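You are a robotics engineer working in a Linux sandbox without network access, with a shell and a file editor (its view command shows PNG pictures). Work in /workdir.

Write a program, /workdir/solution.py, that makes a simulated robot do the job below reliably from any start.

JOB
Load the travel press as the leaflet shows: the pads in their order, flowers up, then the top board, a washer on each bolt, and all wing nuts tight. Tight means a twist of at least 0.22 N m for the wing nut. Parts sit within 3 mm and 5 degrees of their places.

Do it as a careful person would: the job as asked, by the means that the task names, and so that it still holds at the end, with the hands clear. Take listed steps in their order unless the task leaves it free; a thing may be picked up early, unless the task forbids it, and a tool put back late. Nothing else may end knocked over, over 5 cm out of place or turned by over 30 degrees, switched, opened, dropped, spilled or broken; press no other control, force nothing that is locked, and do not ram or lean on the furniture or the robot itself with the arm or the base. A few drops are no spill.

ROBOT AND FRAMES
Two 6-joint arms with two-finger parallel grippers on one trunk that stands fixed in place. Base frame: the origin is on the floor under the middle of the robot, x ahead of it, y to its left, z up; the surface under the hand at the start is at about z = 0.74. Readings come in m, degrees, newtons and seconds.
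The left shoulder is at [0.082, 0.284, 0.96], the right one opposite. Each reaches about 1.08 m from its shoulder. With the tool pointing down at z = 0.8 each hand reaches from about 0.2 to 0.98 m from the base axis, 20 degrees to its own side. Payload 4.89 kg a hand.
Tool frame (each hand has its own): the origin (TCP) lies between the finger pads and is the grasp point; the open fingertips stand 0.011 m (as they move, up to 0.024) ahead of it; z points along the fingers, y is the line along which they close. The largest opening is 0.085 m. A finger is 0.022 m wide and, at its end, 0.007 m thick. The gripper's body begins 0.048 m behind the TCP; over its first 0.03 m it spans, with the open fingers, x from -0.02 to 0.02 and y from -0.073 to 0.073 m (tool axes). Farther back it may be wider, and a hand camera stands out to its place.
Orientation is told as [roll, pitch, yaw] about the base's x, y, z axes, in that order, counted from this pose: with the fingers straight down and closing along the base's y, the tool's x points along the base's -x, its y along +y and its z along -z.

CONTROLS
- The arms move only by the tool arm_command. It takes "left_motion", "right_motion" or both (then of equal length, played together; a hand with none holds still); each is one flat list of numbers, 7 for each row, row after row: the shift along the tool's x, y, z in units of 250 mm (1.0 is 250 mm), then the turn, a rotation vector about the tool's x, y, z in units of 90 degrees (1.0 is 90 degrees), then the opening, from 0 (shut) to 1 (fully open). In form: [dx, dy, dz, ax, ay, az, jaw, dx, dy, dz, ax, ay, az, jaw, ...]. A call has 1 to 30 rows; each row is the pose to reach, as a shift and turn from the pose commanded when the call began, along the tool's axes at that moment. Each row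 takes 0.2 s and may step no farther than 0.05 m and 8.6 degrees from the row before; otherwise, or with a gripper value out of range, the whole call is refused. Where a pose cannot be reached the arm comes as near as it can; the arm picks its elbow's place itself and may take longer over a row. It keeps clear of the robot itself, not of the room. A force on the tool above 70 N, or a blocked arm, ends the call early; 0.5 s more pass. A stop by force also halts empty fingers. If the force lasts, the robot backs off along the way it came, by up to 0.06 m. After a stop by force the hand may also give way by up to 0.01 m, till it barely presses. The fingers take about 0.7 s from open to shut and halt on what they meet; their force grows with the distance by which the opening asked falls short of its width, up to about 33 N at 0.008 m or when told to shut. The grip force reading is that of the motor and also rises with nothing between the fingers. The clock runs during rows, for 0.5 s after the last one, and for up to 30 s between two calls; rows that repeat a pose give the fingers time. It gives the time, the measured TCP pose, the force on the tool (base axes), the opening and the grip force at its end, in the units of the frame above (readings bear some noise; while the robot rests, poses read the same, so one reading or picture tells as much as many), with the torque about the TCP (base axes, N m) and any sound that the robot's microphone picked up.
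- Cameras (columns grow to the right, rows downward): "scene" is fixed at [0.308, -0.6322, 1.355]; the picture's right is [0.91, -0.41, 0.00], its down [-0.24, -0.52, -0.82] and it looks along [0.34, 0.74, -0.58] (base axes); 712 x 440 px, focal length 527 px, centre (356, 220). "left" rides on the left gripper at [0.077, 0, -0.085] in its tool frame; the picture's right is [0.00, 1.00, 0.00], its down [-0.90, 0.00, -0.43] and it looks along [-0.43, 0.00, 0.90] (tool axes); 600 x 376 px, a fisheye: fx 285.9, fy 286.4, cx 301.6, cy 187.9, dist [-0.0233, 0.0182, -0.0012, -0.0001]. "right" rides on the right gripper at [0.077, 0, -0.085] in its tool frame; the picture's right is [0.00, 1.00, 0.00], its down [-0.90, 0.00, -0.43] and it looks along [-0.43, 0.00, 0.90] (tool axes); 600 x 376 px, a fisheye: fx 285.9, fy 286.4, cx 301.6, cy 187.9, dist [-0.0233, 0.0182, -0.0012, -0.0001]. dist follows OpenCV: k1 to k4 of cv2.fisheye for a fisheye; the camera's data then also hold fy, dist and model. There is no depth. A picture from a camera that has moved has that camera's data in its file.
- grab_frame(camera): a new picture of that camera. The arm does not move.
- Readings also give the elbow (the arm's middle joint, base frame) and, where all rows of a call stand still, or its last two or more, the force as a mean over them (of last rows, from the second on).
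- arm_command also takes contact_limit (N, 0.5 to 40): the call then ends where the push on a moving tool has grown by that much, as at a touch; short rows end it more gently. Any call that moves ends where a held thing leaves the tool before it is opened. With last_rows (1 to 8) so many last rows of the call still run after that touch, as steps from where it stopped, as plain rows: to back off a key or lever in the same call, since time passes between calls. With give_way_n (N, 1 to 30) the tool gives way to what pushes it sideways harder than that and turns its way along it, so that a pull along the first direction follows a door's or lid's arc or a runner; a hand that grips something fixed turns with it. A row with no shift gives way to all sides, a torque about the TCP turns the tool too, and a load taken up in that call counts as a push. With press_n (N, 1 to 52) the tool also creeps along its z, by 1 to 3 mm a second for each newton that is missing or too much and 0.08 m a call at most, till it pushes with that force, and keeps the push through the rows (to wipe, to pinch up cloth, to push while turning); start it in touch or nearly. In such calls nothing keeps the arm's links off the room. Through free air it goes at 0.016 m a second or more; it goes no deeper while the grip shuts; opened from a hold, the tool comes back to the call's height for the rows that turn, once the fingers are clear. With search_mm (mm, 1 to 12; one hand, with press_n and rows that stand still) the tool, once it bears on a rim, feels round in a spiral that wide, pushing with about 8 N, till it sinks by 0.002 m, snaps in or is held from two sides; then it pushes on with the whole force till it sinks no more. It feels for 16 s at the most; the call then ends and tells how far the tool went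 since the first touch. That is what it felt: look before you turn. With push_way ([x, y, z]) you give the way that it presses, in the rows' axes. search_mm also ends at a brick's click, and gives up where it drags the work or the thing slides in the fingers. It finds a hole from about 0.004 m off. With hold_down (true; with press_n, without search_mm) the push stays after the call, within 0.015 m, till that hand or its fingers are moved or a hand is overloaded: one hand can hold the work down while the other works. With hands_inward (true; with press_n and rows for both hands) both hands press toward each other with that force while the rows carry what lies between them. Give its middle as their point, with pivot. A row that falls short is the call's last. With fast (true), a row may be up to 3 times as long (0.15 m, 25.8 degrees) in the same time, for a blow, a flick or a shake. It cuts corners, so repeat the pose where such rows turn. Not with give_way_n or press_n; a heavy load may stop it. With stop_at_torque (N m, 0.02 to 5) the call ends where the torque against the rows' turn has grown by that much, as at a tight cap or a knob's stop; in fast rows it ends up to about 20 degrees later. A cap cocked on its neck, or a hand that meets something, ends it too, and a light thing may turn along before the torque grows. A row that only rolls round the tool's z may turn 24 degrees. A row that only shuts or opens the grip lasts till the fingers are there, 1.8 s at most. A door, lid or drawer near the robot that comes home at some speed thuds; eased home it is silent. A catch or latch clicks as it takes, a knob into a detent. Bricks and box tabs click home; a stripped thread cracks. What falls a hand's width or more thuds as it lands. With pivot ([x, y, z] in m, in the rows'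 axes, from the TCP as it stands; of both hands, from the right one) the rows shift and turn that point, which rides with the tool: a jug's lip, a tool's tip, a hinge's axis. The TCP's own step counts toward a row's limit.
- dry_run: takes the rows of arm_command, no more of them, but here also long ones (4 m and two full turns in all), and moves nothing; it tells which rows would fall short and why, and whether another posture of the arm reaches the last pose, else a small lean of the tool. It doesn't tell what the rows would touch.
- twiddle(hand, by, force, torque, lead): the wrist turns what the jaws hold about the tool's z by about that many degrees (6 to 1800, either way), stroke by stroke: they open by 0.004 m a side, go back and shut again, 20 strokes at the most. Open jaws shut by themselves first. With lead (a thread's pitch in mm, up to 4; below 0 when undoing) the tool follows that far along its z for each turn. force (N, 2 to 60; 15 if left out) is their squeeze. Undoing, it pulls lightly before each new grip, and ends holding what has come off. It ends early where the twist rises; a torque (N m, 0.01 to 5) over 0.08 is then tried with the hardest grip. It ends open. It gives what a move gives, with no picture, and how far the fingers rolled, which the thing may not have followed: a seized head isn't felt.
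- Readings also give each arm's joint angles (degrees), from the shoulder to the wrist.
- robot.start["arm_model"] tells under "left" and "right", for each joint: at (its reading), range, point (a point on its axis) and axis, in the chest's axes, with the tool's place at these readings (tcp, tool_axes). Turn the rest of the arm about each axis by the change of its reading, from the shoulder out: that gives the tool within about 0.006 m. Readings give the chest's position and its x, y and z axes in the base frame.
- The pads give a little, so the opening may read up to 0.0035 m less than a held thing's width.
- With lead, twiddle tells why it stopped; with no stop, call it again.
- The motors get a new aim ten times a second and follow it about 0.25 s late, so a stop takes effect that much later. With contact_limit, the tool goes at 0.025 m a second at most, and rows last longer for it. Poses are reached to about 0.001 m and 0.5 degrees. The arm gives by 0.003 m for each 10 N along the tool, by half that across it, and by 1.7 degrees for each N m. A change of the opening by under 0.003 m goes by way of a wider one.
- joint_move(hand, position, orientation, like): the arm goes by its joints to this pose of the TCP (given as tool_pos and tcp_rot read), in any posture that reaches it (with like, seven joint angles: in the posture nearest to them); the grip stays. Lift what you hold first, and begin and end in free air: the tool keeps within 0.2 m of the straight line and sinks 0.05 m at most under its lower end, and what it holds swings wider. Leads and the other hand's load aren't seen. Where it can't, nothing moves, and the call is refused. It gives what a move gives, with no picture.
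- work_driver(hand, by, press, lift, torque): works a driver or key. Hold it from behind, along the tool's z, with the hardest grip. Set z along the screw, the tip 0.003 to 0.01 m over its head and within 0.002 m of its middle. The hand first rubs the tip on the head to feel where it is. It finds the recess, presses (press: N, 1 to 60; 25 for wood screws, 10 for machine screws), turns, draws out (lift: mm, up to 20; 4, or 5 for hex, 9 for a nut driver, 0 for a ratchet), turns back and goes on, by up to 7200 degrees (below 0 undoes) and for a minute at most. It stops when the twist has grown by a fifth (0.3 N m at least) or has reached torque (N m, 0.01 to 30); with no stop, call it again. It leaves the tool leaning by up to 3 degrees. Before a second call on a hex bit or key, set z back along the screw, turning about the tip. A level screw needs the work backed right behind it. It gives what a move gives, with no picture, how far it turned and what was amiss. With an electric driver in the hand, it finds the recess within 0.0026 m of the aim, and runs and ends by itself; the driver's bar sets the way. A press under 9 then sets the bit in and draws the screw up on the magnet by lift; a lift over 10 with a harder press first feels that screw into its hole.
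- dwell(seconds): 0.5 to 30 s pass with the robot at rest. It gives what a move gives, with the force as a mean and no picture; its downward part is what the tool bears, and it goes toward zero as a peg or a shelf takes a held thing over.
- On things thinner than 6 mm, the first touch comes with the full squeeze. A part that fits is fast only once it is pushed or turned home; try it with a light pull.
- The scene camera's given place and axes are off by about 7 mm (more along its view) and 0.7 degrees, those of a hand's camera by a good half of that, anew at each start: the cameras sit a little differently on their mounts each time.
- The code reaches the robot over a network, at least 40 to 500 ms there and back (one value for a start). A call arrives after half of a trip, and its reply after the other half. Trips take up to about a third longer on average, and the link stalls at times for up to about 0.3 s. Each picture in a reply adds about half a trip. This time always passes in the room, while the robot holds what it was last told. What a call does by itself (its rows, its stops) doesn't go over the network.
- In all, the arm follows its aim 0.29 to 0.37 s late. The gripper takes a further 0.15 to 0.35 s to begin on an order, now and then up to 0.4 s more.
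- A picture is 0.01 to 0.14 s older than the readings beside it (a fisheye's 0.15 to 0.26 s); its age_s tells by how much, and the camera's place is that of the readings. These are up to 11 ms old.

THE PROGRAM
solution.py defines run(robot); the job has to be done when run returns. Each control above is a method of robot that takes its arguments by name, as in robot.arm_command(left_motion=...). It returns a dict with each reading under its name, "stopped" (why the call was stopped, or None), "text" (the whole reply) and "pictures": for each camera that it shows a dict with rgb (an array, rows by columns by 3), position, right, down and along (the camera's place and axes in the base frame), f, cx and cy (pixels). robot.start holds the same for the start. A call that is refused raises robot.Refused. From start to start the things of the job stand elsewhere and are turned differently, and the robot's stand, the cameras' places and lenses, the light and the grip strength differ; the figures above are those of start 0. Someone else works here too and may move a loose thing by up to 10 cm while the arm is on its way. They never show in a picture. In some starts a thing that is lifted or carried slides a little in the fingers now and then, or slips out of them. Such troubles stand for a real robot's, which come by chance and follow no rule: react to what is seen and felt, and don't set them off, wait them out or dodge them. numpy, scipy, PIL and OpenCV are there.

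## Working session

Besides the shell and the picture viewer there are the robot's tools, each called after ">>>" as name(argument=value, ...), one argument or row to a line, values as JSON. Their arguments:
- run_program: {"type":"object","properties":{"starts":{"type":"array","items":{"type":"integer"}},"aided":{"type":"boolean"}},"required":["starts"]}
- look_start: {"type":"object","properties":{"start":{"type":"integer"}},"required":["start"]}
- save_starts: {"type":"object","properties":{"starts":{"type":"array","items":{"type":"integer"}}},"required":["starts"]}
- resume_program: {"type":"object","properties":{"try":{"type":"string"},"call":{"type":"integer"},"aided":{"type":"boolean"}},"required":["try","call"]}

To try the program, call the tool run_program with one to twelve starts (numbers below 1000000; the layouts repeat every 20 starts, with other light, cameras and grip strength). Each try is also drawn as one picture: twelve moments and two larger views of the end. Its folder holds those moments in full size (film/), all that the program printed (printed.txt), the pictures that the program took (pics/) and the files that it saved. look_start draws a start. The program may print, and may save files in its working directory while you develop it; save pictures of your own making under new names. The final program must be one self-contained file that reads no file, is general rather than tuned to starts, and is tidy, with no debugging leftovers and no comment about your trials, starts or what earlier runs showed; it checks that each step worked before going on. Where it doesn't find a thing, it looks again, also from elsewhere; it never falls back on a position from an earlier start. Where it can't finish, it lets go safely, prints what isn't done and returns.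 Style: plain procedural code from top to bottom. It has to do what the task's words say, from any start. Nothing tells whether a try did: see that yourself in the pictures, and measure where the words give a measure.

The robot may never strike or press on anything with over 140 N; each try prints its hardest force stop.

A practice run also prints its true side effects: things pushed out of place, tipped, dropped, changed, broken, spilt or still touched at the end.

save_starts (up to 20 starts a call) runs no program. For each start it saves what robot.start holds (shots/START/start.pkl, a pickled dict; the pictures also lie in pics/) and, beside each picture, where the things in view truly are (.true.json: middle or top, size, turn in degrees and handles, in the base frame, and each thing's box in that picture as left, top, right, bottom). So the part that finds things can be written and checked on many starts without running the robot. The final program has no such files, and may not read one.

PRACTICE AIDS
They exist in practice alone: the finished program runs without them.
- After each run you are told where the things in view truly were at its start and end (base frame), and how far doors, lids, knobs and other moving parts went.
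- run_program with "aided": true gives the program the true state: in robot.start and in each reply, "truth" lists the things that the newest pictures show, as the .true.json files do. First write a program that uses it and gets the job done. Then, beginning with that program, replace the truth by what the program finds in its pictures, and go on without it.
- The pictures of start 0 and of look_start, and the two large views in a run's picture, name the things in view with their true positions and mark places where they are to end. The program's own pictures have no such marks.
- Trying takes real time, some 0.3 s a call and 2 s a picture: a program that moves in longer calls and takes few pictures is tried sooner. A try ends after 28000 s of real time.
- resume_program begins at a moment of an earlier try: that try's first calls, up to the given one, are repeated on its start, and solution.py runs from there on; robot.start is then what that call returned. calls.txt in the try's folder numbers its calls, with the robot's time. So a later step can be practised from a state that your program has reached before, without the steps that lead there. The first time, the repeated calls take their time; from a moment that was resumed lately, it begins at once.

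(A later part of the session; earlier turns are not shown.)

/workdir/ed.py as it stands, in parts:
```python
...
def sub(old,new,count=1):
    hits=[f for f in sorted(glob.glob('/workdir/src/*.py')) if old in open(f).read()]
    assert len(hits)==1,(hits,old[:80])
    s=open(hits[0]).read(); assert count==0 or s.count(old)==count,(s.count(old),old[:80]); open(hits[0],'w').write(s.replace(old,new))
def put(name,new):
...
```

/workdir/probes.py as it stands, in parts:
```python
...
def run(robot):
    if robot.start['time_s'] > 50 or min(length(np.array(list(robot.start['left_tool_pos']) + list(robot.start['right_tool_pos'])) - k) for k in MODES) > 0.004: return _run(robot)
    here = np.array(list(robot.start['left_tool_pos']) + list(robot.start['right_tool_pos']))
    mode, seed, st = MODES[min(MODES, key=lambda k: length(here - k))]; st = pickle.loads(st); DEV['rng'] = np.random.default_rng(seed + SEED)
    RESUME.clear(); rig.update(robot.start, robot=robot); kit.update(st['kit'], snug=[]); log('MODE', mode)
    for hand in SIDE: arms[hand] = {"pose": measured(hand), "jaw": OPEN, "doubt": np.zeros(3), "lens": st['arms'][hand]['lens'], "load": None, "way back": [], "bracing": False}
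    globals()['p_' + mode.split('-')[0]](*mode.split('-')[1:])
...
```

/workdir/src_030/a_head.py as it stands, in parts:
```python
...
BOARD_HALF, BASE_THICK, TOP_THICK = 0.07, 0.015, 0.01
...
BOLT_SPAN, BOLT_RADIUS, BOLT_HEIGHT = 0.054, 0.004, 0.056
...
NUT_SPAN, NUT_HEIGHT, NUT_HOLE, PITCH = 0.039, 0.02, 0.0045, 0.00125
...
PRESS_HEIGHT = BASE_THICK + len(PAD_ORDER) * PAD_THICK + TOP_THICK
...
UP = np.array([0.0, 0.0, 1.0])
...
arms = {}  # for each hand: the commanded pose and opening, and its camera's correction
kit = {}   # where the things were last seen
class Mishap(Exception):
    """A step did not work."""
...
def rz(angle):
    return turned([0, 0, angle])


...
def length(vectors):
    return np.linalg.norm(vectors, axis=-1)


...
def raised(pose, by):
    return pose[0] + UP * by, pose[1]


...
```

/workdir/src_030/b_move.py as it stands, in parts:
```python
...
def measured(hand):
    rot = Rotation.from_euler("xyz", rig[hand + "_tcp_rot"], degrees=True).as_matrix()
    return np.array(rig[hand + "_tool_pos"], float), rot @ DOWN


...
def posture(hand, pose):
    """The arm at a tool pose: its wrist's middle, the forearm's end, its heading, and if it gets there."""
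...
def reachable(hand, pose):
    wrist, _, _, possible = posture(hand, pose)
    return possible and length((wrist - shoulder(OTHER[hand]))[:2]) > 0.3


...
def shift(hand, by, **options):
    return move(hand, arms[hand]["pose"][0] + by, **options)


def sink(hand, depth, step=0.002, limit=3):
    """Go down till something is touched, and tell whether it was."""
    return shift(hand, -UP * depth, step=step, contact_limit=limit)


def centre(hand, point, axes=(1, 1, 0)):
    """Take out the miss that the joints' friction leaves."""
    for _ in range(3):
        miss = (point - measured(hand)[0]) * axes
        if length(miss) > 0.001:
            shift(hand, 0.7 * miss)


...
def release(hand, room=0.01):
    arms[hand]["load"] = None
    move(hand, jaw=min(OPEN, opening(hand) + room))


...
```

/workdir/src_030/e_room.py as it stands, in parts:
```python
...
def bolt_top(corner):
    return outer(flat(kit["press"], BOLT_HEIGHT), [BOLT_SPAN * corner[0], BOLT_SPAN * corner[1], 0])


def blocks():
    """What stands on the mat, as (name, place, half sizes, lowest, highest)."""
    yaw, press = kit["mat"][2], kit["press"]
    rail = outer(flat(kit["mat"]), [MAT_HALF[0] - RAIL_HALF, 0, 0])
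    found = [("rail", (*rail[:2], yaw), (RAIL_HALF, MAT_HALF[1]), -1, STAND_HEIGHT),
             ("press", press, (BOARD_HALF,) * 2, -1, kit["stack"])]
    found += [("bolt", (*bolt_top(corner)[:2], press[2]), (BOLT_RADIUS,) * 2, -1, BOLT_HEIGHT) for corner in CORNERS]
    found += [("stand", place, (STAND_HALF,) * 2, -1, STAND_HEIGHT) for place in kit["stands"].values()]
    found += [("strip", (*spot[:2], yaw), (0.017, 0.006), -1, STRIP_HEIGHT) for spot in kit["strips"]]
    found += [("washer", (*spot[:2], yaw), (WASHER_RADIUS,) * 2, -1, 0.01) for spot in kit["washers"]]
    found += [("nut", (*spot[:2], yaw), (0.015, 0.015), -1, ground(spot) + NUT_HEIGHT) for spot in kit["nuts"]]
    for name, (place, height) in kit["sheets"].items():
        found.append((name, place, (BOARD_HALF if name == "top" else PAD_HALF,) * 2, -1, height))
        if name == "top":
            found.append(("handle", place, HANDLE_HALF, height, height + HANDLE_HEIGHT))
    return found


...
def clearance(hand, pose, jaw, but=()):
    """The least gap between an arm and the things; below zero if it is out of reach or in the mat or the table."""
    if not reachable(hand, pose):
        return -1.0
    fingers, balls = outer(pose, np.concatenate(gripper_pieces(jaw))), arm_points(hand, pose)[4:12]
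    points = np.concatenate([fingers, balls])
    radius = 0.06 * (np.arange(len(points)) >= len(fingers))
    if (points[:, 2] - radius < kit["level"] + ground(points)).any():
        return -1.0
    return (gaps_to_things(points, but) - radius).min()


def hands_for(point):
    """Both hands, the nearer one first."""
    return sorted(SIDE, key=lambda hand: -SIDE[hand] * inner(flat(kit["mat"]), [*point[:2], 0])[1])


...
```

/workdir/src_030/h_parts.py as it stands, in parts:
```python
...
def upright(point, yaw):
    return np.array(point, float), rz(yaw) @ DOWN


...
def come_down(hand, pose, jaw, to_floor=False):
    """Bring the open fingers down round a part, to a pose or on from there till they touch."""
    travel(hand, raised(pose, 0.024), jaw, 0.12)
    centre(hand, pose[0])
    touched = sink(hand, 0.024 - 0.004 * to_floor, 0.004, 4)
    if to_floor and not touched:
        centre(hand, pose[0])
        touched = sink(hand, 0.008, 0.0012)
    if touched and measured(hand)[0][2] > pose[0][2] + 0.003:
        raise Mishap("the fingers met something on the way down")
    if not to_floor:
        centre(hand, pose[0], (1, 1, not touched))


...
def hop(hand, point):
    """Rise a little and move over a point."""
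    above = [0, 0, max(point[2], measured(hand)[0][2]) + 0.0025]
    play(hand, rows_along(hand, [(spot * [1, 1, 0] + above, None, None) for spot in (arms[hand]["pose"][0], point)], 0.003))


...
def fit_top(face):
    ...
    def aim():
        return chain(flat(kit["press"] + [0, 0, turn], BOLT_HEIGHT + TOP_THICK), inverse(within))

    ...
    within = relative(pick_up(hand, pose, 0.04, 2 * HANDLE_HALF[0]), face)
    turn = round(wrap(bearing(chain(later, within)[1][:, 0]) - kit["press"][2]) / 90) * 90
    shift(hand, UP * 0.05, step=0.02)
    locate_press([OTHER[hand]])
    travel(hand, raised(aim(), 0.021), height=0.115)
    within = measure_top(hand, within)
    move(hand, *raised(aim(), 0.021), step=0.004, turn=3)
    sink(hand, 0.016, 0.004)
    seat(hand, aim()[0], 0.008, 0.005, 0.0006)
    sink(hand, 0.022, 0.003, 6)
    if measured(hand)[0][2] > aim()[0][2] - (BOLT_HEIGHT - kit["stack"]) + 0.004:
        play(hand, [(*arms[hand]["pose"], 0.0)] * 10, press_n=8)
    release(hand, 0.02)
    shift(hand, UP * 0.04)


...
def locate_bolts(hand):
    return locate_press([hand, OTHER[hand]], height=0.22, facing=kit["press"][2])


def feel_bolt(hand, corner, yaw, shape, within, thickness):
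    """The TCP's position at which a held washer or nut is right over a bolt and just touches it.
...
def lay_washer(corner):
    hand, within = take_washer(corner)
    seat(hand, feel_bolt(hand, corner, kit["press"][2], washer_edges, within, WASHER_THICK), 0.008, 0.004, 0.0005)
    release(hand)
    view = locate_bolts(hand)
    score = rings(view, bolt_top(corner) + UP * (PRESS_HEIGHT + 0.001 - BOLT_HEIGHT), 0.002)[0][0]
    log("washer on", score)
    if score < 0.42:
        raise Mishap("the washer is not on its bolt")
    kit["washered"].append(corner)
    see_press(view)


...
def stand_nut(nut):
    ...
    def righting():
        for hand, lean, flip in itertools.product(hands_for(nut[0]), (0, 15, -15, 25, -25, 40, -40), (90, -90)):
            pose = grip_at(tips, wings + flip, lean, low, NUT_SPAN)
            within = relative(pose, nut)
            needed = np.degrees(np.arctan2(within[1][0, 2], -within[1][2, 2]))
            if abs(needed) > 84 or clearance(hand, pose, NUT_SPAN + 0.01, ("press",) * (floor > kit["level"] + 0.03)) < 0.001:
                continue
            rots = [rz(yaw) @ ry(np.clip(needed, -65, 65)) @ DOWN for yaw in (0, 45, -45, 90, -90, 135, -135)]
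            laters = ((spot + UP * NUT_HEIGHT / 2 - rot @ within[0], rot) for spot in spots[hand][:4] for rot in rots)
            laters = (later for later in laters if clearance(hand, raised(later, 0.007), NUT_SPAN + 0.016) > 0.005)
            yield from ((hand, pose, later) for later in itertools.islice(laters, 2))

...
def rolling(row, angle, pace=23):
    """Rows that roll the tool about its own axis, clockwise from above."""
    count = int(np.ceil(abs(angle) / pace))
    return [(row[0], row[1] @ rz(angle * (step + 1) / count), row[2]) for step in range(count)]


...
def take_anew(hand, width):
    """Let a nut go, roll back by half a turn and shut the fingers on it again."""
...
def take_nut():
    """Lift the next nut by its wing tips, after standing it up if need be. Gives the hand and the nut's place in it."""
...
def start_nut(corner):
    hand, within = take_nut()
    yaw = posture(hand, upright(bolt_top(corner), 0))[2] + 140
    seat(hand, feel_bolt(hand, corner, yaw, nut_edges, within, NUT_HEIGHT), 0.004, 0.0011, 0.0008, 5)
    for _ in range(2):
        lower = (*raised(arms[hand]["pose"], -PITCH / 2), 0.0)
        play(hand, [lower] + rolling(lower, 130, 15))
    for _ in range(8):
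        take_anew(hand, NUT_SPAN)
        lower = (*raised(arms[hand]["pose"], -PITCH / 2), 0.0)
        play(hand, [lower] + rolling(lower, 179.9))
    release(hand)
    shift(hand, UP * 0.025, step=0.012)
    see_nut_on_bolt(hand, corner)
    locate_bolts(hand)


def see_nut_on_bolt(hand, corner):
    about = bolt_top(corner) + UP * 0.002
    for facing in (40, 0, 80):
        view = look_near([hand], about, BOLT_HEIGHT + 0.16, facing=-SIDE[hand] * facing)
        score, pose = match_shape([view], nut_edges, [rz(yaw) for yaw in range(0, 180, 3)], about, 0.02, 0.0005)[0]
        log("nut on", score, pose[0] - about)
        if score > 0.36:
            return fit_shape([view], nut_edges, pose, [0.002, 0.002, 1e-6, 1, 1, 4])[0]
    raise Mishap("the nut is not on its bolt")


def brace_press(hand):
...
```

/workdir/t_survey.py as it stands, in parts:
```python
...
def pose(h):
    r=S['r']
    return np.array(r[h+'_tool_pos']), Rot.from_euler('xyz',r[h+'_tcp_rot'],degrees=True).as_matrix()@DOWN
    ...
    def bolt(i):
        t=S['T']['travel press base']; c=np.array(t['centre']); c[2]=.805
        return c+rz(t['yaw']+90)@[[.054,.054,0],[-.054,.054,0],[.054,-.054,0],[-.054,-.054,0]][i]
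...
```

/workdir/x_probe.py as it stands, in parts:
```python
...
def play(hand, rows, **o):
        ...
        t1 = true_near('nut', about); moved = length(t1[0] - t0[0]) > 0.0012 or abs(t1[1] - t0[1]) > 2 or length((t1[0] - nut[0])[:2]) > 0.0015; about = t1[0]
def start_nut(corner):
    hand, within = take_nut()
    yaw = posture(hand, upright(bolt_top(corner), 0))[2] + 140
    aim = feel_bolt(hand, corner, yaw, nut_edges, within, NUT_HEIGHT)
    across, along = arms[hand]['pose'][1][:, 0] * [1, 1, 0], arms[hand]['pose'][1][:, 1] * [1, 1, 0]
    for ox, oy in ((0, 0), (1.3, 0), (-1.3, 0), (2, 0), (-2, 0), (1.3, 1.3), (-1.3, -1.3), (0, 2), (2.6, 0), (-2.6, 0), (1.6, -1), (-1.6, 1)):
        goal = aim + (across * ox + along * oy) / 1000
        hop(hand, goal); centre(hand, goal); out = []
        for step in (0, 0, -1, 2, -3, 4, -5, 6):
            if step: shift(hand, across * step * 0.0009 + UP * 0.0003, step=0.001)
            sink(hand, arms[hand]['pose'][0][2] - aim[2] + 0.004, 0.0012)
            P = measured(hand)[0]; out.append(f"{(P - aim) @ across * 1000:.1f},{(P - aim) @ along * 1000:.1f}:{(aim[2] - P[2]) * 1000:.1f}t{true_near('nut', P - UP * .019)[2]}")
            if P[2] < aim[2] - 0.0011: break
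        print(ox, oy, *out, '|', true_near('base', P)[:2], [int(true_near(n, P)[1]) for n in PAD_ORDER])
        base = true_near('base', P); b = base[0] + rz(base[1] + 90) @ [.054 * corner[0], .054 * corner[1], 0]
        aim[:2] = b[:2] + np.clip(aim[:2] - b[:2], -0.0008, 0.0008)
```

```bash
cd /workdir && cat ed.py && grep -n "kit.update" src/*.py && sed -n '/^def survey/,/^$/p' src/f_survey.py && cat mkprobe.py && cat mk.py
```

```text
import glob
def sub(old,new,count=1):
    hits=[f for f in sorted(glob.glob('/workdir/src/*.py')) if old in open(f).read()]
    assert len(hits)==1,(hits,old[:80])
    s=open(hits[0]).read(); assert count==0 or s.count(old)==count,(s.count(old),old[:80]); open(hits[0],'w').write(s.replace(old,new))
def put(name,new):
    "replace a top-level function"
    import re
    hits=[f for f in sorted(glob.glob('/workdir/src/[a-y]*.py')) if re.search(rf'^def {name}\(',open(f).read(),re.M)]
    assert len(hits)==1,(hits,name)
    s=open(hits[0]).read(); i=re.search(rf'^def {name}\(',s,re.M).start()
    m=re.search(r'^\S',s[i+1:][s[i+1:].index('\n'):],re.M); j=len(s) if not m else i+1+s[i+1:].index('\n')+m.start()
    open(hits[0],'w').write(s[:i]+(new.strip('\n')+'\n\n\n' if new.strip() else '')+s[j:])
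src/f_survey.py:63:    kit.update(washers=[], nuts=[])
src/f_survey.py:69:    kit.update(washers=washers, nuts=clearest([each for view in views for each in metal_spots(view)], 0.33, washers))
src/f_survey.py:74:    kit.update(sheets={}, stands={}, strips=[], washers=[], nuts=[], stack=BASE_THICK, laid=[], washered=[], snug=[], tried=[])
src/g_pads.py:177:    kit.update(laid=kit["laid"] + [name], stack=kit["stack"] + thickness)
src/g_pads.py:185:        kit.update(before)
src/y_run.py:42:            kit.update(washers=[], nuts=[])
src/z_dev.py:59:        if DEV['step'] == st['step']: kit.update(snug=[]); kit.update(st['kit']); arms.update(st['arms']); DEV['calls'] = st.get('calls', 0)
def survey():
    """Find the parts and calibrate both hand cameras on them."""
    kit.update(sheets={}, stands={}, strips=[], washers=[], nuts=[], stack=BASE_THICK, laid=[], washered=[], snug=[], tried=[])
    locate_mat()
    views = []
    for hand in sorted(SIDE, key=lambda hand: -abs(measured(hand)[0][1] - kit["mat"][1])):
        side = SIDE[hand]
        for x, y, height in ((-0.08, 0.36, 0.34), (0.05, 0.3, 0.32), (-0.08, 0.16, 0.33), (0.06, 0.1, 0.32), (-0.02, 0.06, 0.2)):
            views.append(overview(x, side * y, height, 0, [hand]))
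        for turn in (-75, 75):
            views.append(overview(-0.02, side * 0.08, 0.24, side * turn - kit["mat"][2], [hand]))
    heights = dict({name: [STAND_HEIGHT + PAD_THICK, PAD_THICK] for name in PAD_ORDER}, base=[BASE_THICK], top=[TOP_THICK])
    wide = [view for view in views if view["pose"][0][2] > kit["level"] + 0.3]
    sheets = {name: best_sighting(wide, name, heights[name][:1]) or best_sighting(views, name, heights[name])
              for name in heights}
    if not all(sheets.values()):
        raise Mishap("not in sight: " + ", ".join(name for name in sheets if not sheets[name]))
    for hand in SIDE:
        calibrate(hand, [view for view in views if view["hand"] == hand], sheets)
    rim = tuple(part[oblong(*MAT_HALF, 0.01)[0][:, 0] < 0.14] for part in oblong(*MAT_HALF, 0.01))
    kit["mat"], _ = fit(wide, [400 * greenness(view["image"]) for view in wide], lambda n, view: placed(flat(n), rim),
                        find_mat(wide)[0], [0.01, 0.01, 1], (10, 5, 3))
    kit["press"], kit["sheets"] = sheets.pop("base")[0], sheets
    kit["stands"] = {name: place for name, (place, height) in sheets.items() if height > STAND_HEIGHT}
    note_metal(wide)
    kit["strips"] = list(kit["washers"])

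import pickle,sys,glob
# mkprobe.py run:mode ... -> x_probe.py ; the survey is taken over from that run
M={}
for a in sys.argv[1:]:
    run,m=a.split(':'); d=pickle.load(open(glob.glob(f'runs/{run}/s001*.pkl')[0],'rb'))['r']
    M[tuple(list(d['left_tool_pos'])+list(d['right_tool_pos']))]=(m,int(run.split('start')[1]),open(f'runs/{run}/step02.st','rb').read())
    print(run,m,d['left_tool_pos'],d['right_tool_pos'])
open('x_probe.py','w').write(f'MODES={M!r}\n'+open('probes.py').read())
import sys,glob
# mk.py [final] | [last=N] [resume=path.st]
o=dict(a.split('=') if '=' in a else (a,1) for a in sys.argv[1:])
s=''.join(open(f).read() for f in sorted(glob.glob('/workdir/src/[a-y]_*.py')))
res=[]
for r in o['resume'].split(',') if 'resume' in o else []:
    run,n=r.split(':'); c=[l.split()[-1] for l in open(f'/workdir/runs/{run}/log.txt') if l.startswith(f'STEP {n} ')][0]
    print(run,n,'call',c); res.append(open(f'/workdir/runs/{run}/step{int(n):02d}.st','rb').read())
if 'final' not in o:
    s+=open('/workdir/src/z_dev.py').read()+f"LAST={o.get('last',99)}\nRESUME={res!r}\n"
    if 'extra' in o: s+=open(o['extra']).read()
open('/workdir/solution.py','w').write(s); compile(s,'s','exec'); print(len(s.split('\n')),'lines')
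import dis,builtins,types,re
def walk(c):
    yield c
    for k in c.co_consts:
        if isinstance(k,types.CodeType): yield from walk(k)
top=compile(s,'s','exec'); known={i.argval for i in dis.get_instructions(top) if i.opname in('STORE_NAME','STORE_GLOBAL')}; used=set()
for c in walk(top):
    for i in dis.get_instructions(c):
        if i.opname in('LOAD_GLOBAL','LOAD_NAME'):
            used.add(i.argval)
            if i.argval not in known and not hasattr(builtins,i.argval): print('UNDEFINED',i.argval,'in',c.co_name)
print('unused:',sorted(known-used-{'run','copy','traceback'}))
```

```bash
cd /workdir && cat src/f_survey.py src/g_pads.py
```

```text
# ---------------------------------------------------------------- taking stock

def locate_mat():
    views = [make_view(call("grab_frame", camera="scene")["pictures"]["scene"])]
    views += [make_view(shot, name) for name, shot in rig["robot"].start["pictures"].items() if name in SIDE]
    for hand, y in (("right", -0.1), ("left", 0.3), ("right", -0.45), (None, None)):
        kit["mat"], share = find_mat(views)
        if share > 0.3:
            kit["press"] = kit["mat"].copy()
            return
        if hand:
            travel(hand, (np.array([0.5, y, kit["level"] + 0.34]), DOWN), OPEN)
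            views.append(picture(hand))
    raise Mishap("the mat is not in sight")


def overview(x, y, height=0.34, turn=0, hands=None):
    spot = outer(flat(kit["mat"]), [x, y, 0])
    return look_near(hands or hands_for(spot), spot, height, facing=kit["mat"][2] + turn, lean=15)


def best_sighting(views, name, heights):
    """The place and the height at which a pad or board shows best in any of the pictures; or None."""
    found = [(seen[1], seen[0], height) for view in views for height in heights
             for seen in [see_sheet(view, name, [*view["pose"][0][:2], kit["mat"][2]], height, 0.25)] if seen]
    return max(found, key=lambda each: each[0])[1:] if found else None


def calibrate(hand, views, sheets):
    """Find how the camera sits on the hand, such that the sheets lie in one place in all its pictures."""
    edges = {(id(view), name): sheet_edges(name, *sheets[name], view["pose"][0]) for view in views for name in sheets
             if length(sheets[name][0][:2] - view["pose"][0][:2]) < 1.1 * (view["pose"][0][2] - kit["level"])}

    def model(numbers, view):
        correct(view, numbers)
        return joined([widened(view, placed(flat(place, sheets[name][1]), edges[id(view), name]), numbers[6])
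                       for name, place in zip(sheets, numbers[7:].reshape(-1, 3)) if (id(view), name) in edges])

    guess = np.concatenate([arms[hand]["lens"], [0.001]] + [place for place, _ in sheets.values()])
    doubt = [0.005] * 3 + [0.5] * 3 + [0.003] + [0.01, 0.01, 3] * len(sheets)
    numbers, share = fit(views, [brightness(view["image"]) for view in views], model, guess, doubt, (14, 9, 5, 3, 2))
    if share < 0.6:
        raise Mishap(f"the pictures of the {hand} camera do not agree")
    arms[hand]["lens"] = numbers[:6]
    for view in views:
        correct(view, numbers)
    sheets.update({name: (place, sheets[name][1]) for name, place in zip(sheets, numbers[7:].reshape(-1, 3))})


def note_metal(views):
    """Note where loose washers and nuts seem to lie, the clearest first."""
    def clearest(found, least, taken):
        spots = []
        for score, spot in sorted(found, key=lambda each: -each[0]):
            if score > least and off_mat(spot) < 0.14 and all(length((spot - other)[:2]) > 0.022 for other in spots + taken):
                spots.append(spot)
        return spots

    def rims(view, height):
        under = flat([*view["pose"][0][:2], 0], height)[0]
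        return rings(view, under, 0.7 * (view["pose"][0][2] - under[2]), 10)

    kit.update(washers=[], nuts=[])
    low = [(score, spot) for view in views for height in (STRIP_HEIGHT + 0.001, -0.002) for score, spot in rims(view, height)
           if free_ground(view, spot)]
    high = [(score, spot) for view in views if "top" in kit["laid"] for score, spot in rims(view, PRESS_HEIGHT)
            if kit["stack"] in floors(spot, 0)]
    washers = clearest(low + high, 0.63, [bolt_top(corner) for corner in kit["washered"]])
    kit.update(washers=washers, nuts=clearest([each for view in views for each in metal_spots(view)], 0.33, washers))


def survey():
    """Find the parts and calibrate both hand cameras on them."""
    kit.update(sheets={}, stands={}, strips=[], washers=[], nuts=[], stack=BASE_THICK, laid=[], washered=[], snug=[], tried=[])
    locate_mat()
    views = []
    for hand in sorted(SIDE, key=lambda hand: -abs(measured(hand)[0][1] - kit["mat"][1])):
        side = SIDE[hand]
        for x, y, height in ((-0.08, 0.36, 0.34), (0.05, 0.3, 0.32), (-0.08, 0.16, 0.33), (0.06, 0.1, 0.32), (-0.02, 0.06, 0.2)):
            views.append(overview(x, side * y, height, 0, [hand]))
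        for turn in (-75, 75):
            views.append(overview(-0.02, side * 0.08, 0.24, side * turn - kit["mat"][2], [hand]))
    heights = dict({name: [STAND_HEIGHT + PAD_THICK, PAD_THICK] for name in PAD_ORDER}, base=[BASE_THICK], top=[TOP_THICK])
    wide = [view for view in views if view["pose"][0][2] > kit["level"] + 0.3]
    sheets = {name: best_sighting(wide, name, heights[name][:1]) or best_sighting(views, name, heights[name])
              for name in heights}
    if not all(sheets.values()):
        raise Mishap("not in sight: " + ", ".join(name for name in sheets if not sheets[name]))
    for hand in SIDE:
        calibrate(hand, [view for view in views if view["hand"] == hand], sheets)
    rim = tuple(part[oblong(*MAT_HALF, 0.01)[0][:, 0] < 0.14] for part in oblong(*MAT_HALF, 0.01))
    kit["mat"], _ = fit(wide, [400 * greenness(view["image"]) for view in wide], lambda n, view: placed(flat(n), rim),
                        find_mat(wide)[0], [0.01, 0.01, 1], (10, 5, 3))
    kit["press"], kit["sheets"] = sheets.pop("base")[0], sheets
    kit["stands"] = {name: place for name, (place, height) in sheets.items() if height > STAND_HEIGHT}
    note_metal(wide)
    kit["strips"] = list(kit["washers"])


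def see_bolts(view, place):
    """The place of the bolts that stand out of the top board, told by their washers where they have one."""
    edges = []
    for corner in CORNERS:
        end = np.array([*np.multiply(corner, BOLT_SPAN), BOLT_HEIGHT])
        if corner in kit["washered"]:
            edges.append(placed((end + UP * (PRESS_HEIGHT + 0.001 - BOLT_HEIGHT), np.eye(3)), circle(WASHER_RADIUS, 60)))
        else:
            edges.append(placed((end, np.eye(3)), bolt_edges(unit(inner(flat(place), view["pose"][0]) - end))))
    numbers, share = fit([view], [view["image"]], lambda n, view: placed(flat(n, n[3]), joined(edges)),
                         [*place, 0], [0.001, 0.001, 0.6, 0.001], (3, 2, 1.5))
    return numbers[:3] if share > 0.4 else place


def see_press(view):
    """Note the place of the press, if it shows with the layer on top that it should have by now."""
    name = (["base"] + kit["laid"])[-1]
    if name in PAD_ORDER:
        seen = see_sheet(view, "base", kit["press"], BASE_THICK, 0.12, (name, kit["stack"]))
    else:
        seen = see_sheet(view, name, kit["press"], kit["stack"], 0.12)
    if seen:
        kit["press"] = see_bolts(view, seen[0]) if name == "top" else seen[0]
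    return bool(seen)


def locate_press(hands, avoid=(), height=0.25, facing=None):
    """Look at the press from right above, and give that picture."""
    facing = -SIDE[hands[0]] * 60 if facing is None else facing
    for more in (0, 0.08, 0, 0.03):
        before = kit["press"]
        view = look_near(hands, before, height + more, facing=facing, lean=14, avoid=avoid)
        if see_press(view) and length(kit["press"][:2] - before[:2]) < 0.02:
            return view
    raise Mishap("the press does not look as it should")


def search_sheet(name):
    """The pose of a pad or the top board that has fallen anywhere on the mat, and a picture of it."""
    mat = flat(kit["mat"])
    last = inner(mat, [*kit["sheets"][name][0][:2], kit["level"]])
    for y in sorted(np.arange(-3, 4) * 0.21 + last[1], key=lambda y: abs(y - 0.9 * last[1])):
        if abs(y) < MAT_HALF[1] + 0.05:
            views = look_round(outer(mat, [0, y, 0]), 0.3)
            spots = [np.array([x, y + aside, 0]) for x in np.arange(-0.175, 0.15, 0.07) for aside in (0, 0.07, -0.07)]
            for spot in sorted(spots, key=lambda spot: length(spot - last)):
                face = see_fallen(views, name, outer(mat, spot))
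                if face:
                    highest = face[0][2] - kit["level"] + BOARD_HALF * length(face[1][:2, 2])
                    kit["sheets"][name] = np.array([*face[0][:2], bearing(face[1][:, 0])]), highest
                    return face, views[1]
    raise Mishap("it is not in sight")


def locate_sheet(name):
    """The pose of the face of a loose pad or the top board, from right above or else by a search."""
    for _ in range(2):
        before = kit["sheets"][name][0]
        view = look_down(before)
        found = best_sighting([view], name, [TOP_THICK] if name == "top" else [STAND_HEIGHT + PAD_THICK, PAD_THICK])
        kit["sheets"][name] = found or kit["sheets"][name]
        if length(kit["sheets"][name][0][:2] - before[:2]) < 0.03:
            break
    face, view = (flat(*found), view) if found else search_sheet(name)
    return by_handle(view, face) if name == "top" else face


# ---------------------------------------------------------------- the pads

def tipped(pad, tilt, pivot):
    """The pose of a pad's underside with its near edge (toward -x) raised about a line at x = pivot."""
    return chain(pad, (np.array([pivot, 0, 0]) - ry(tilt) @ [pivot, 0, 0], ry(tilt)))


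def pinch(pad, hold, lead, slack=0.0):
    """The row whose lower finger touches a pad's near edge, with the fingers steeper than the pad by lead."""
    jaw = (PAD_THICK + slack + hold["depth"] * np.sin(np.radians(lead))) / np.cos(np.radians(lead))
    along, _, up = (rz(hold["swing"]) @ ry(lead)).T
    position = [-PAD_HALF, hold["offset"], 0] + up * jaw / 2 - along * (tip(jaw) - hold["depth"])
    rot = np.array([np.cross(hold["roll"] * up, along), hold["roll"] * up, along]).T
    return (*chain(pad, (position, rot)), jaw)


def picking_way(face, hold):
    """Rows that reach under a pad's edge and tip it up, wedged between the closing fingers."""
    pad = chain(face, (-UP * PAD_THICK, rz(hold["side"])))
    rise = -np.degrees(np.arcsin(pad[1][2, 0]))
    lead, tilt = max(hold["slope"] - rise, 5), max(hold["tilt"] - rise, 2)
    under = pinch(raised(pad, -0.002), hold, lead, 0.006)
    way = [(under[0] - pad[1][:, 0] * (hold["depth"] * np.cos(np.radians(lead)) + 0.005), *under[1:]), under]
    return way + [pinch(tipped(pad, tilt * share, STAND_HALF), hold, lead + (2 - lead) * share) for share in np.linspace(0, 1, 7)]


def laying_way(hold):
    """Rows that set a pad's far edge on the stack and let its near edge down between the bolts."""
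    tilt, place = hold["tilt"] + 3, kit["press"] + [0, 0, hold["side"] + hold["turn"]]
    back = 0.012 * (1 - np.cos(np.radians(tilt))) + PAD_THICK * np.sin(np.radians(tilt)) - 0.001
    toward = rz(place[2])[:, 0]
    way = [(*pinch(tipped(flat(place - toward * (back + more), kit["stack"] + over), tilt, PAD_HALF), hold, 0)[:2], 0.0)
           for more, over in ((0.004, BOLT_HEIGHT + 0.012 - kit["stack"]), (0.004, 0.003), (0, 0.001))]
    for share in np.linspace(0, 1, 7):
        pad = tipped(flat(place - toward * back * (1 - share), kit["stack"]), tilt + (7 - tilt) * share, PAD_HALF)
        way.append(pinch(pad, hold, 38 * share, 0.007))
    return way + [(way[-1][0] - toward * 0.02, *way[-1][1:])]


def choose_hold(name, face):
    """The plainest choice of hand, edge and slope that leaves room for taking a pad and for laying it; or None."""
    def awkwardness(hold):
        sideways = sum(abs(wrap(yaw + hold["side"] + turn + SIDE[hold["hand"]] * 75)) for turn in (0, hold["turn"]))
        return (50 * abs(hold["offset"]) + (hold["slope"] - 45) / 15 + (hold["tilt"] - 21) / 20 + 3 * bool(hold["turn"])
                + sideways / 70 + 0.5 * (hold["roll"] == SIDE[hold["hand"]])
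                + 9 * (kit["tried"].count((name, hold["hand"], hold["side"], hold["turn"])) > 2))

    yaw = bearing(face[1][:, 0])
    options = dict(hand=SIDE, side=(0, 90, -90), roll=(1, -1), turn=(0, 90, -90, 180), slope=(45, 52, 58), tilt=(21, 27, 33, 39),
                   offset=(0, 0.01, -0.01, 0.018, -0.018), depth=[0.016], swing=[0])
    choices = sorted((dict(zip(options, values)) for values in itertools.product(*options.values())), key=awkwardness)
    for room, most, ignored in ((0.005, 2.7, ()), (0.002, 3.4, ()), (0.002, 7, ()), (0.0005, 99, ("nut",))):
        for hold in (hold for hold in choices if awkwardness(hold) < most):
            hand, picking, laying = hold["hand"], picking_way(face, hold), laying_way(hold)
            rows = [picking[0], picking[5], picking[-1], laying[0], laying[2], laying[-1]]
            but = (name, *ignored)
            if (all(reachable(hand, row) for row in rows)
                    and all(clearance(hand, row[:2], row[2], but) > room for row in rows[:3])
                    and all(clearance(hand, row[:2], row[2], (*but, "press")) > room for row in rows[3:])
                    and allowed(hand, way_to(hand, rows[0][:2])[:-3:3] + rows)):
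                return hold
    return None


def measure_hold(view, hold):
    """Find in a picture by the other hand how the pad sits in the fingers."""
    def face(numbers):
        seat = dict(hold, offset=numbers[0], depth=numbers[1], swing=numbers[2])
        tool = pinch((np.zeros(3), np.eye(3)), seat, 0)[:2]
        sagged = (np.array([-0.05, 0, 0]) + ry(numbers[3]) @ [0.05, 0, PAD_THICK], ry(numbers[3]))
        return chain(measured(hold["hand"]), relative(tool, sagged))

    guess, best = np.array([hold["offset"], hold["depth"], hold["swing"], 0]), (None, 0)
    for deeper, swing in itertools.product((0, -0.007, 0.007), (0, -8, 8, -16, 16)):
        if best[1] < 0.85:
            best = max(best, fit([view], [view["image"]], lambda n, view: placed(face(n), PAD_EDGE), guess + [0, deeper, swing, 0],
                                 [0.004, 0.004, 4, 1.5], (10, 6, 3, 2)), key=lambda each: each[1])
    log("hold share", best[1])
    if best[1] > 0.6:
        hold.update(zip(("offset", "depth", "swing"), best[0]))
    return best[1] > 0.6


def draw_back(face, home):
    """Draw a pad some way back to its pose on its stand, with two fingertips on its face."""
    off = (face[0] - home[0]) * [1, 1, 0]
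    way, swing = unit(off) * min(length(off), 0.044), bearing(home[1][:, 0]) - bearing(face[1][:, 0])
    spot = face[0] + UP * tip(0) - unit(off - face[1][:, 2] * (off @ face[1][:, 2])) * min(length(off - way / 2), 0.042)
    poses = [(hand, upright(spot, bearing(way) + turn)) for hand in hands_for(spot) for turn in (0, 180, 90, -90)]
    hand, pose, later = first_allowed((hand, pose, (spot - way, rz(swing) @ pose[1])) for hand, pose in poses if strain(hand, pose) < 120)
    travel(hand, raised(pose, 0.015), 0.028)
    sink(hand, 0.019 + max(spot[2] - tip(0) - home[0][2], 0), 0.002)
    move(hand, arms[hand]["pose"][0] - way, later[1], step=0.004, turn=3, press_n=4)
    shift(hand, UP * 0.02, step=0.005)


def in_press(face, thickness):
    """Whether a pad or the top board lies level on the stack, where the bolts hold it in its place."""
    miss = inner(flat(kit["press"], kit["stack"] + thickness), face[0])
    return length(miss) < 0.01 and abs(miss[2]) < 0.005 and tilt_of(face[1]) < 5


def take_pad(name, face):
    """Pinch a pad's edge and lift it; one that has slid is first drawn back onto its stand. Gives the hold."""
    home = flat(kit["stands"].get(name, kit["sheets"][name][0]), STAND_HEIGHT + PAD_THICK)
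    for draws in range(8):
        slid = draws < 5 and gap_between(face, home) > 0.012 and length(face[0] - home[0]) < 0.075
        hold = None if slid else choose_hold(name, face)
        if hold or gap_between(face, home) < 0.004:
            break
        draw_back(face, home)
        face = locate_sheet(name)
    if not hold:
        raise Mishap("no hand finds room to take it")
    kit["tried"].append((name, hold["hand"], hold["side"], hold["turn"]))
    hand, way = hold["hand"], picking_way(face, hold)
    make_room(hand, way)
    travel(hand, raised(way[0], 0.025), way[0][2])
    if sink(hand, 0.025, 0.005, 4) or move(hand, *way[1], step=0.004, contact_limit=4):
        move(hand, *raised(way[0], 0.003), step=0.006)
        raise Mishap("the fingers met something beside it")
    try:
        if hold["tilt"] < 30:  # shutting anew from ajar gives the full squeeze, but a steep pad would slide meanwhile
            play(hand, rows_along(hand, way[2:]))
            play(hand, rows_along(hand, [(None, None, 0.0085), (None, None, 0.0)]))
        else:
            play(hand, rows_along(hand, way[2:6] + [(*row[:2], 0.0) for row in way[6:]]))
        grasp(hand, PAD_THICK)
    except Mishap:
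        play(hand, rows_along(hand, way[::-1], 0.006))
        raise
    arms[hand]["way back"] = way[::-1]
    shift(hand, UP * 0.03, step=0.012)
    return hold


def set_pad_down(hold):
    """Carry a pad over the press, where the other hand's camera sees both, and let it down on the stack."""
    hand, watcher = hold["hand"], OTHER[hold["hand"]]
    over = laying_way(hold)[0]
    waits = ((over[0] - rz(turn) @ unit(over[1][:, 2] * [1, 1, 0]) * 0.13, over[1]) for turn in (0, 45, -45, 90, -90))
    wait = next((pose for pose in waits if reachable(hand, pose) and allowed(hand, way_to(hand, pose))), over[:2])
    travel(hand, wait, height=0.21 if hold["turn"] else 0.14)
    locate_press([watcher], [row[:2] for row in laying_way(hold)[::5]])
    for _ in range(4):
        move(hand, *laying_way(hold)[0], step=0.02)
        if measure_hold(picture(watcher), hold) and gap_between(laying_way(hold)[0], arms[hand]["pose"]) < 0.008:
            break
    else:
        raise Mishap("it does not show well in the fingers")
    way = laying_way(hold)
    move(hand, *way[0], step=0.003)
    if move(hand, *way[1], step=0.005, contact_limit=3) and measured(hand)[0][2] > way[1][0][2] + 0.006:
        raise Mishap("it met a bolt")
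    move(hand, *way[2], step=0.002)
    arms[hand]["load"] = None
    play(hand, rows_along(hand, way[3:-1]))
    move(hand, *way[-1], step=0.004)
    away = way[-1][0] + 3 * (way[-1][0] - way[-2][0]) + UP * 0.08, way[-1][1]
    away = away if allowed(hand, [(*away, None)]) else raised(way[-1], 0.08)
    make_room(hand, [away], 0.15)
    move(hand, *away)


def lies_square(view):
    """Whether a pad's outline shows on the stack within 3 mm and 5 degrees of its place."""
    found = [fit([view], [view["image"]], lambda n, view: placed(flat(n, kit["stack"]), PAD_EDGE),
                 kit["press"] + rz(kit["press"][2] + way)[:, 0] * 0.0015, [0.001, 0.001, 2], (2, 2)) for way in range(0, 360, 90)]
    log("pad off", *[(brief((place - kit["press"]) * [1000, 1000, 1]), round(share, 2)) for place, share in found])
    return any(share > 0.4 and length(place[:2] - kit["press"][:2]) < 0.003 and abs(place[2] - kit["press"][2]) < 5
               for place, share in found)


def check_layer(name, thickness):
    """See with the nearer hand that a pad or the top board lies square on the stack, and only then count it as laid."""
    before = {"laid": kit["laid"], "stack": kit["stack"], "sheets": {**kit["sheets"], name: (kit["press"], BOLT_HEIGHT)}}
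    kit.update(laid=kit["laid"] + [name], stack=kit["stack"] + thickness)
    del kit["sheets"][name]
    hands = sorted(SIDE, key=lambda hand: length(posture(hand, arms[hand]["pose"])[0][:2] - kit["press"][:2]))
    try:
        view = locate_press(hands, facing=bearing(-arms[hands[0]]["pose"][1][:, 0]))
        if name in PAD_ORDER and not lies_square(view):
            raise Mishap("it does not lie square on the press")
    except Mishap:
        kit.update(before)
        raise


def lay_pad(name):
    face = locate_sheet(name)
    if not in_press(face, PAD_THICK):
        set_pad_down(take_pad(name, face))
    check_layer(name, PAD_THICK)
```

```bash
cd /workdir && cat > e50.py <<'E'
from ed import *
sub('''    kit.update(sheets={}, stands={}, strips=[], washers=[], nuts=[], stack=BASE_THICK, laid=[], washered=[], snug=[], tried=[])
''','''    kit.update(sheets={}, stands={}, strips=[], washers=[], nuts=[], stack=BASE_THICK,
               laid=[], washered=[], started=[], snug=[], tried=[], blocked=[])
''')
sub('''    found += [("stand", place''','''    found += [("wings", (*bolt_top(corner)[:2], press[2]), (NUT_SPAN / 2,) * 2, PRESS_HEIGHT + 0.01, BOLT_HEIGHT + 0.014)
              for corner in kit["started"]]
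    found += [("stand", place''')
sub('''    """The least gap between an arm and the things; below zero if it is out of reach or in the mat or the table."""
    if not reachable(hand, pose):
''','''    """The least gap between an arm and the things; below zero if it is out of reach, in the ground or was blocked twice."""
    alike = [other for other in kit["blocked"]
             if length(other[0] - pose[0]) < 0.01 and np.abs(np.diag(other[1].T @ pose[1])).min() > 0.98]
    if len(alike) > 1 or not reachable(hand, pose):
''')
sub('''        raise Mishap("the fingers met something on the way down")''','''        kit["blocked"].append(pose)
        raise Mishap("the fingers met something on the way down")''')
put('seat','''
def spiral(spacing):
    return [rz(137.5 * number)[:, 0] * spacing * np.sqrt(max(0, number - 1)) for number in range(12)]


def seat(hand, aim, depth, enough, offsets):
    """Lower the held part over a bolt, trying at offsets from the aim, where the part would just touch the bolt."""
    centre(hand, aim)
    trim = (arms[hand]["pose"][0] - aim) * [1, 1, 0]
    for number, offset in enumerate(offsets):
        if number:
            hop(hand, aim + offset + trim)
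        for _ in range(2):  # the jolt of slipping onto the bolt may end the first descent early
            sink(hand, arms[hand]["pose"][0][2] - aim[2] + depth, 0.0012)
            if measured(hand)[0][2] < aim[2] - enough:
                arms[hand]["way back"] = []
                return
        trim += 0.4 * (aim + offset - measured(hand)[0]) * [1, 1, 0]
    raise Mishap("it does not go over the bolt")
''')
sub("seat(hand, aim()[0], 0.008, 0.005, 0.0006)","seat(hand, aim()[0], 0.008, 0.005, spiral(0.0006))")
sub("WASHER_THICK), 0.008, 0.004, 0.0005)","WASHER_THICK), 0.008, 0.004, spiral(0.0005))")
sub('''    seat(hand, feel_bolt(hand, corner, yaw, nut_edges, within, NUT_HEIGHT), 0.004, 0.0011, 0.0008, 5)
''','''    across_wings = [rz(yaw)[:, 0] * 0.0007 * step for step in (0, 0, 1, 0, -1, -1.6)]
    seat(hand, feel_bolt(hand, corner, yaw, nut_edges, within, NUT_HEIGHT), 0.004, 0.0011, across_wings)
''')
sub('''    see_nut_on_bolt(hand, corner)
    locate_bolts(hand)
''','''    see_nut_on_bolt(hand, corner)
    kit["started"].append(corner)
    locate_bolts(hand)
''')
sub('''        for hand, lean, flip in itertools.product(hands_for(nut[0]), (0, 15, -15, 25, -25, 40, -40), (90, -90)):
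''','''        leans = (25, -25, 15, -15, 40, -40) if lying else (0, 15, -15, 25, -25, 40, -40)
        for hand, lean, flip in itertools.product(hands_for(nut[0]), leans, (90, -90)):
''')
sub("abs(needed) > 84","abs(needed) > 95")
sub("kit.update(snug=[]); kit.update(st['kit'])","kit.update(snug=[], started=[], blocked=[]); kit.update(st['kit'])")
E
python e50.py && sed -i "s/kit.update(st\['kit'\], snug=\[\])/kit.update(st['kit'], snug=[], started=[], blocked=[])/" probes.py && grep -n "^def " probes.py
```

```text
3:def call(control, **a):
7:def true_near(name, p):
10:def run(robot):
18:def jaws(hand, *mm, **o):
20:def p_washer(variants):
37:def p_nut(variants):
60:def play(hand, rows, **o):
71:def p_drop(*plan):
80:def p_wdrop(n):
93:def p_ndrop(n):
106:def p_lie(variants):
```

```bash
cd /workdir && cat > e51.py <<'E'
from ed import *
put('start_nut','''
def screw_on(corner):
    """Set the next nut on a bolt and give it its first turns, held by its wing tips. Gives the hand."""
    hand, within = take_nut()
    yaw = posture(hand, upright(bolt_top(corner), 0))[2] + 140
    across_wings = [rz(yaw)[:, 0] * 0.0007 * step for step in (0, 0, 1, 0, -1, -1.6)]
    seat(hand, feel_bolt(hand, corner, yaw, nut_edges, within, NUT_HEIGHT), 0.004, 0.0011, across_wings)
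    kit["started"].append(corner)
    for _ in range(2):
        lower = (*raised(arms[hand]["pose"], -PITCH / 2), 0.0)
        play(hand, [lower] + rolling(lower, 130, 15))
    for _ in range(8):
        take_anew(hand, NUT_SPAN)
        lower = (*raised(arms[hand]["pose"], -PITCH / 2), 0.0)
        play(hand, [lower] + rolling(lower, 179.9))
    release(hand)
    shift(hand, UP * 0.025, step=0.012)
    return hand
''')
sub('''    raise Mishap("the nut is not on its bolt")

''','''    kit["started"] = [other for other in kit["started"] if other != corner]
    raise Mishap("the nut is not on its bolt")


def start_nut(corner):
    hand = hands_for(bolt_top(corner))[0] if corner in kit["started"] else screw_on(corner)
    see_nut_on_bolt(hand, corner)
    locate_bolts(hand)

''')
E
python e51.py && cat t5.py t19.py off.py
```

```text
exec(open('off.py').read())
def load(run,n):
    V(files(run,'survey')[0]); st=pickle.load(open(f'runs/{run}/step{n:02d}.st','rb')); kit.update(st['kit']); arms.update(st['arms'])
def why(hand,row,but):
    if not reachable(hand,row): return -1,'reach'
    if clearance(hand,row[:2],row[2],but)==-1: return -1,'floor'
    names=set(b[0] for b in blocks())
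    return min((round(1000*clearance(hand,row[:2],row[2],tuple(names-{n}))),n[:9]) for n in names if n not in but)
if __name__=='__main__':
  for run in ('015_start17','015_start4'):
    load(run,2); print(run,kit['mat'],kit['press'])
    for name,hand,side,roll in (('green','right',90,1),('yellow','left',-90,-1),('pink','left',-90,-1),('blue','left',-90,-1),('white','right',90,1)):
        for slope,tilt,off in ((45,21,0),(45,27,0),(52,27,0),(58,27,0),(52,27,-.01),(52,33,0)):
            hold=dict(hand=hand,side=side,roll=roll,turn=0,slope=slope,tilt=tilt,offset=off,depth=.016,swing=0)
            p,l=picking_way(*kit['sheets'][name],hold),laying_way(hold); but=(name,name+' stand')
            if name in('green','blue') or slope==45: print(name,slope,tilt,off,*[why(hand,r,but) for r in (p[0],p[5],p[-1])],'|',*[why(hand,r,but+('press',)) for r in (l[0],l[2],l[-1])])
        del kit['sheets'][name]; kit['stack']+=.004
  for run,n,hand in (('015_start9',18,'left'),('015_start18',16,'right')):
    load(run,n); side=SIDE[hand]
    working = [upright(bolt_top((x, -side)) + UP * 0.02, yaw) for x in (1, -1) for yaw in (-90, 0, 90)]
    spot = outer(flat(kit["press"], kit["stack"]), [0, 0.055 * side, 0])
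    for lean, swing, roll in itertools.product((50,40, 28), (0, 30, -30), (90, -90)):
            rot = rz(kit["press"][2] - 90 * side + swing) @ ry(-lean) @ rz(roll * side) @ DOWN
            pose = spot + UP * 0.005 - rot[:, 2] * tip(0), rot
            print(lean,swing,roll,why(hand,(*pose,0),('press',)),round(min(hands_apart(hand,pose,o) for o in working),3),end=' ; ')
    print()
exec(open('t5.py').read().split("if __name__")[0])
load('030_start113',14)
pose=upright([.5532,.0582,.7922],-45.5)
pts=outer(pose,np.concatenate(gripper_pieces(.049)))
c=np.array([.617,.085,.808]); loc=inner((c,rz(1)),pts)
print('gap to wings along x', (np.abs(loc)-[.0195,.002,.01]).max(axis=1).min(), 'along y',(np.abs(loc)-[.002,.0195,.01]).max(axis=1).min())
print('clearance in model', clearance('left',raised(pose,-.015),.049))
# offline harness
import glob,pickle,time,sys
src=''.join(open(f).read() for f in sorted(glob.glob('/workdir/src/[a-y]_*.py')))
exec(compile(src,'sol','exec'))
np.set_printoptions(precision=2,suppress=True,linewidth=200)
kit['level']=.749
for h in SIDE: arms[h]=dict(lens=np.zeros(6),doubt=np.zeros(3),jaw=OPEN)
def files(run,tag): return sorted(glob.glob(f'/workdir/runs/{run}/s*_{tag}.pkl'))
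def V(f):
    d=pickle.load(open(f,'rb')); rig.update(d['r'])
    if 'kit' in d: kit.update(d['kit']); arms.update(d['arms'])
    else:
        for h in SIDE: arms[h]['pose']=measured(h)
    v=make_view(d['pic'],d['cam'] if d['cam']!='scene' else None); v['truth']=d['truth']; v['file']=f; v['tool']=measured(d['cam']) if d['cam']!='scene' else None; return v
def TP(v,name): return [np.array([*t['centre'][:2],t['yaw']+90]) for t in v['truth'] if name in t['name']]
def mm(e,per=90): return np.array([e[0]*1000,e[1]*1000,wrap(e[2],per)])
def draw(v,outlines,centre=None,half=100,out=400,image=None):
    P=[project(v,o[0]) for o in outlines]
    c=P[0].mean(0) if centre is None else project(v,centre); s=out/2/half
    im=cv2.warpAffine(np.clip(v['image'] if image is None else image,0,255).astype(np.uint8),np.array([[s,0,out/2-s*c[0]],[0,s,out/2-s*c[1]]]),(out,out),flags=cv2.INTER_CUBIC)
    if im.ndim==2: im=cv2.cvtColor(im,cv2.COLOR_GRAY2RGB)
    for p,col in zip(P,[(255,0,0),(0,255,255),(255,255,0),(255,0,255)]*9):
        for q in p: cv2.circle(im,tuple(np.round((q-c)*s+out/2).astype(int).tolist()),1,col,-1)
    return im
def sheet(ims,cols,name='v/a.png',labels=None):
    ims=[np.ascontiguousarray(i) for i in ims]
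    for i,l in zip(ims,labels or []): cv2.putText(i,str(l),(2,11),0,.38,(255,255,0),1)
    while len(ims)%cols: ims.append(ims[0]*0)
    cv2.imwrite(name,np.vstack([np.hstack(ims[i:i+cols]) for i in range(0,len(ims),cols)])[...,::-1])
```

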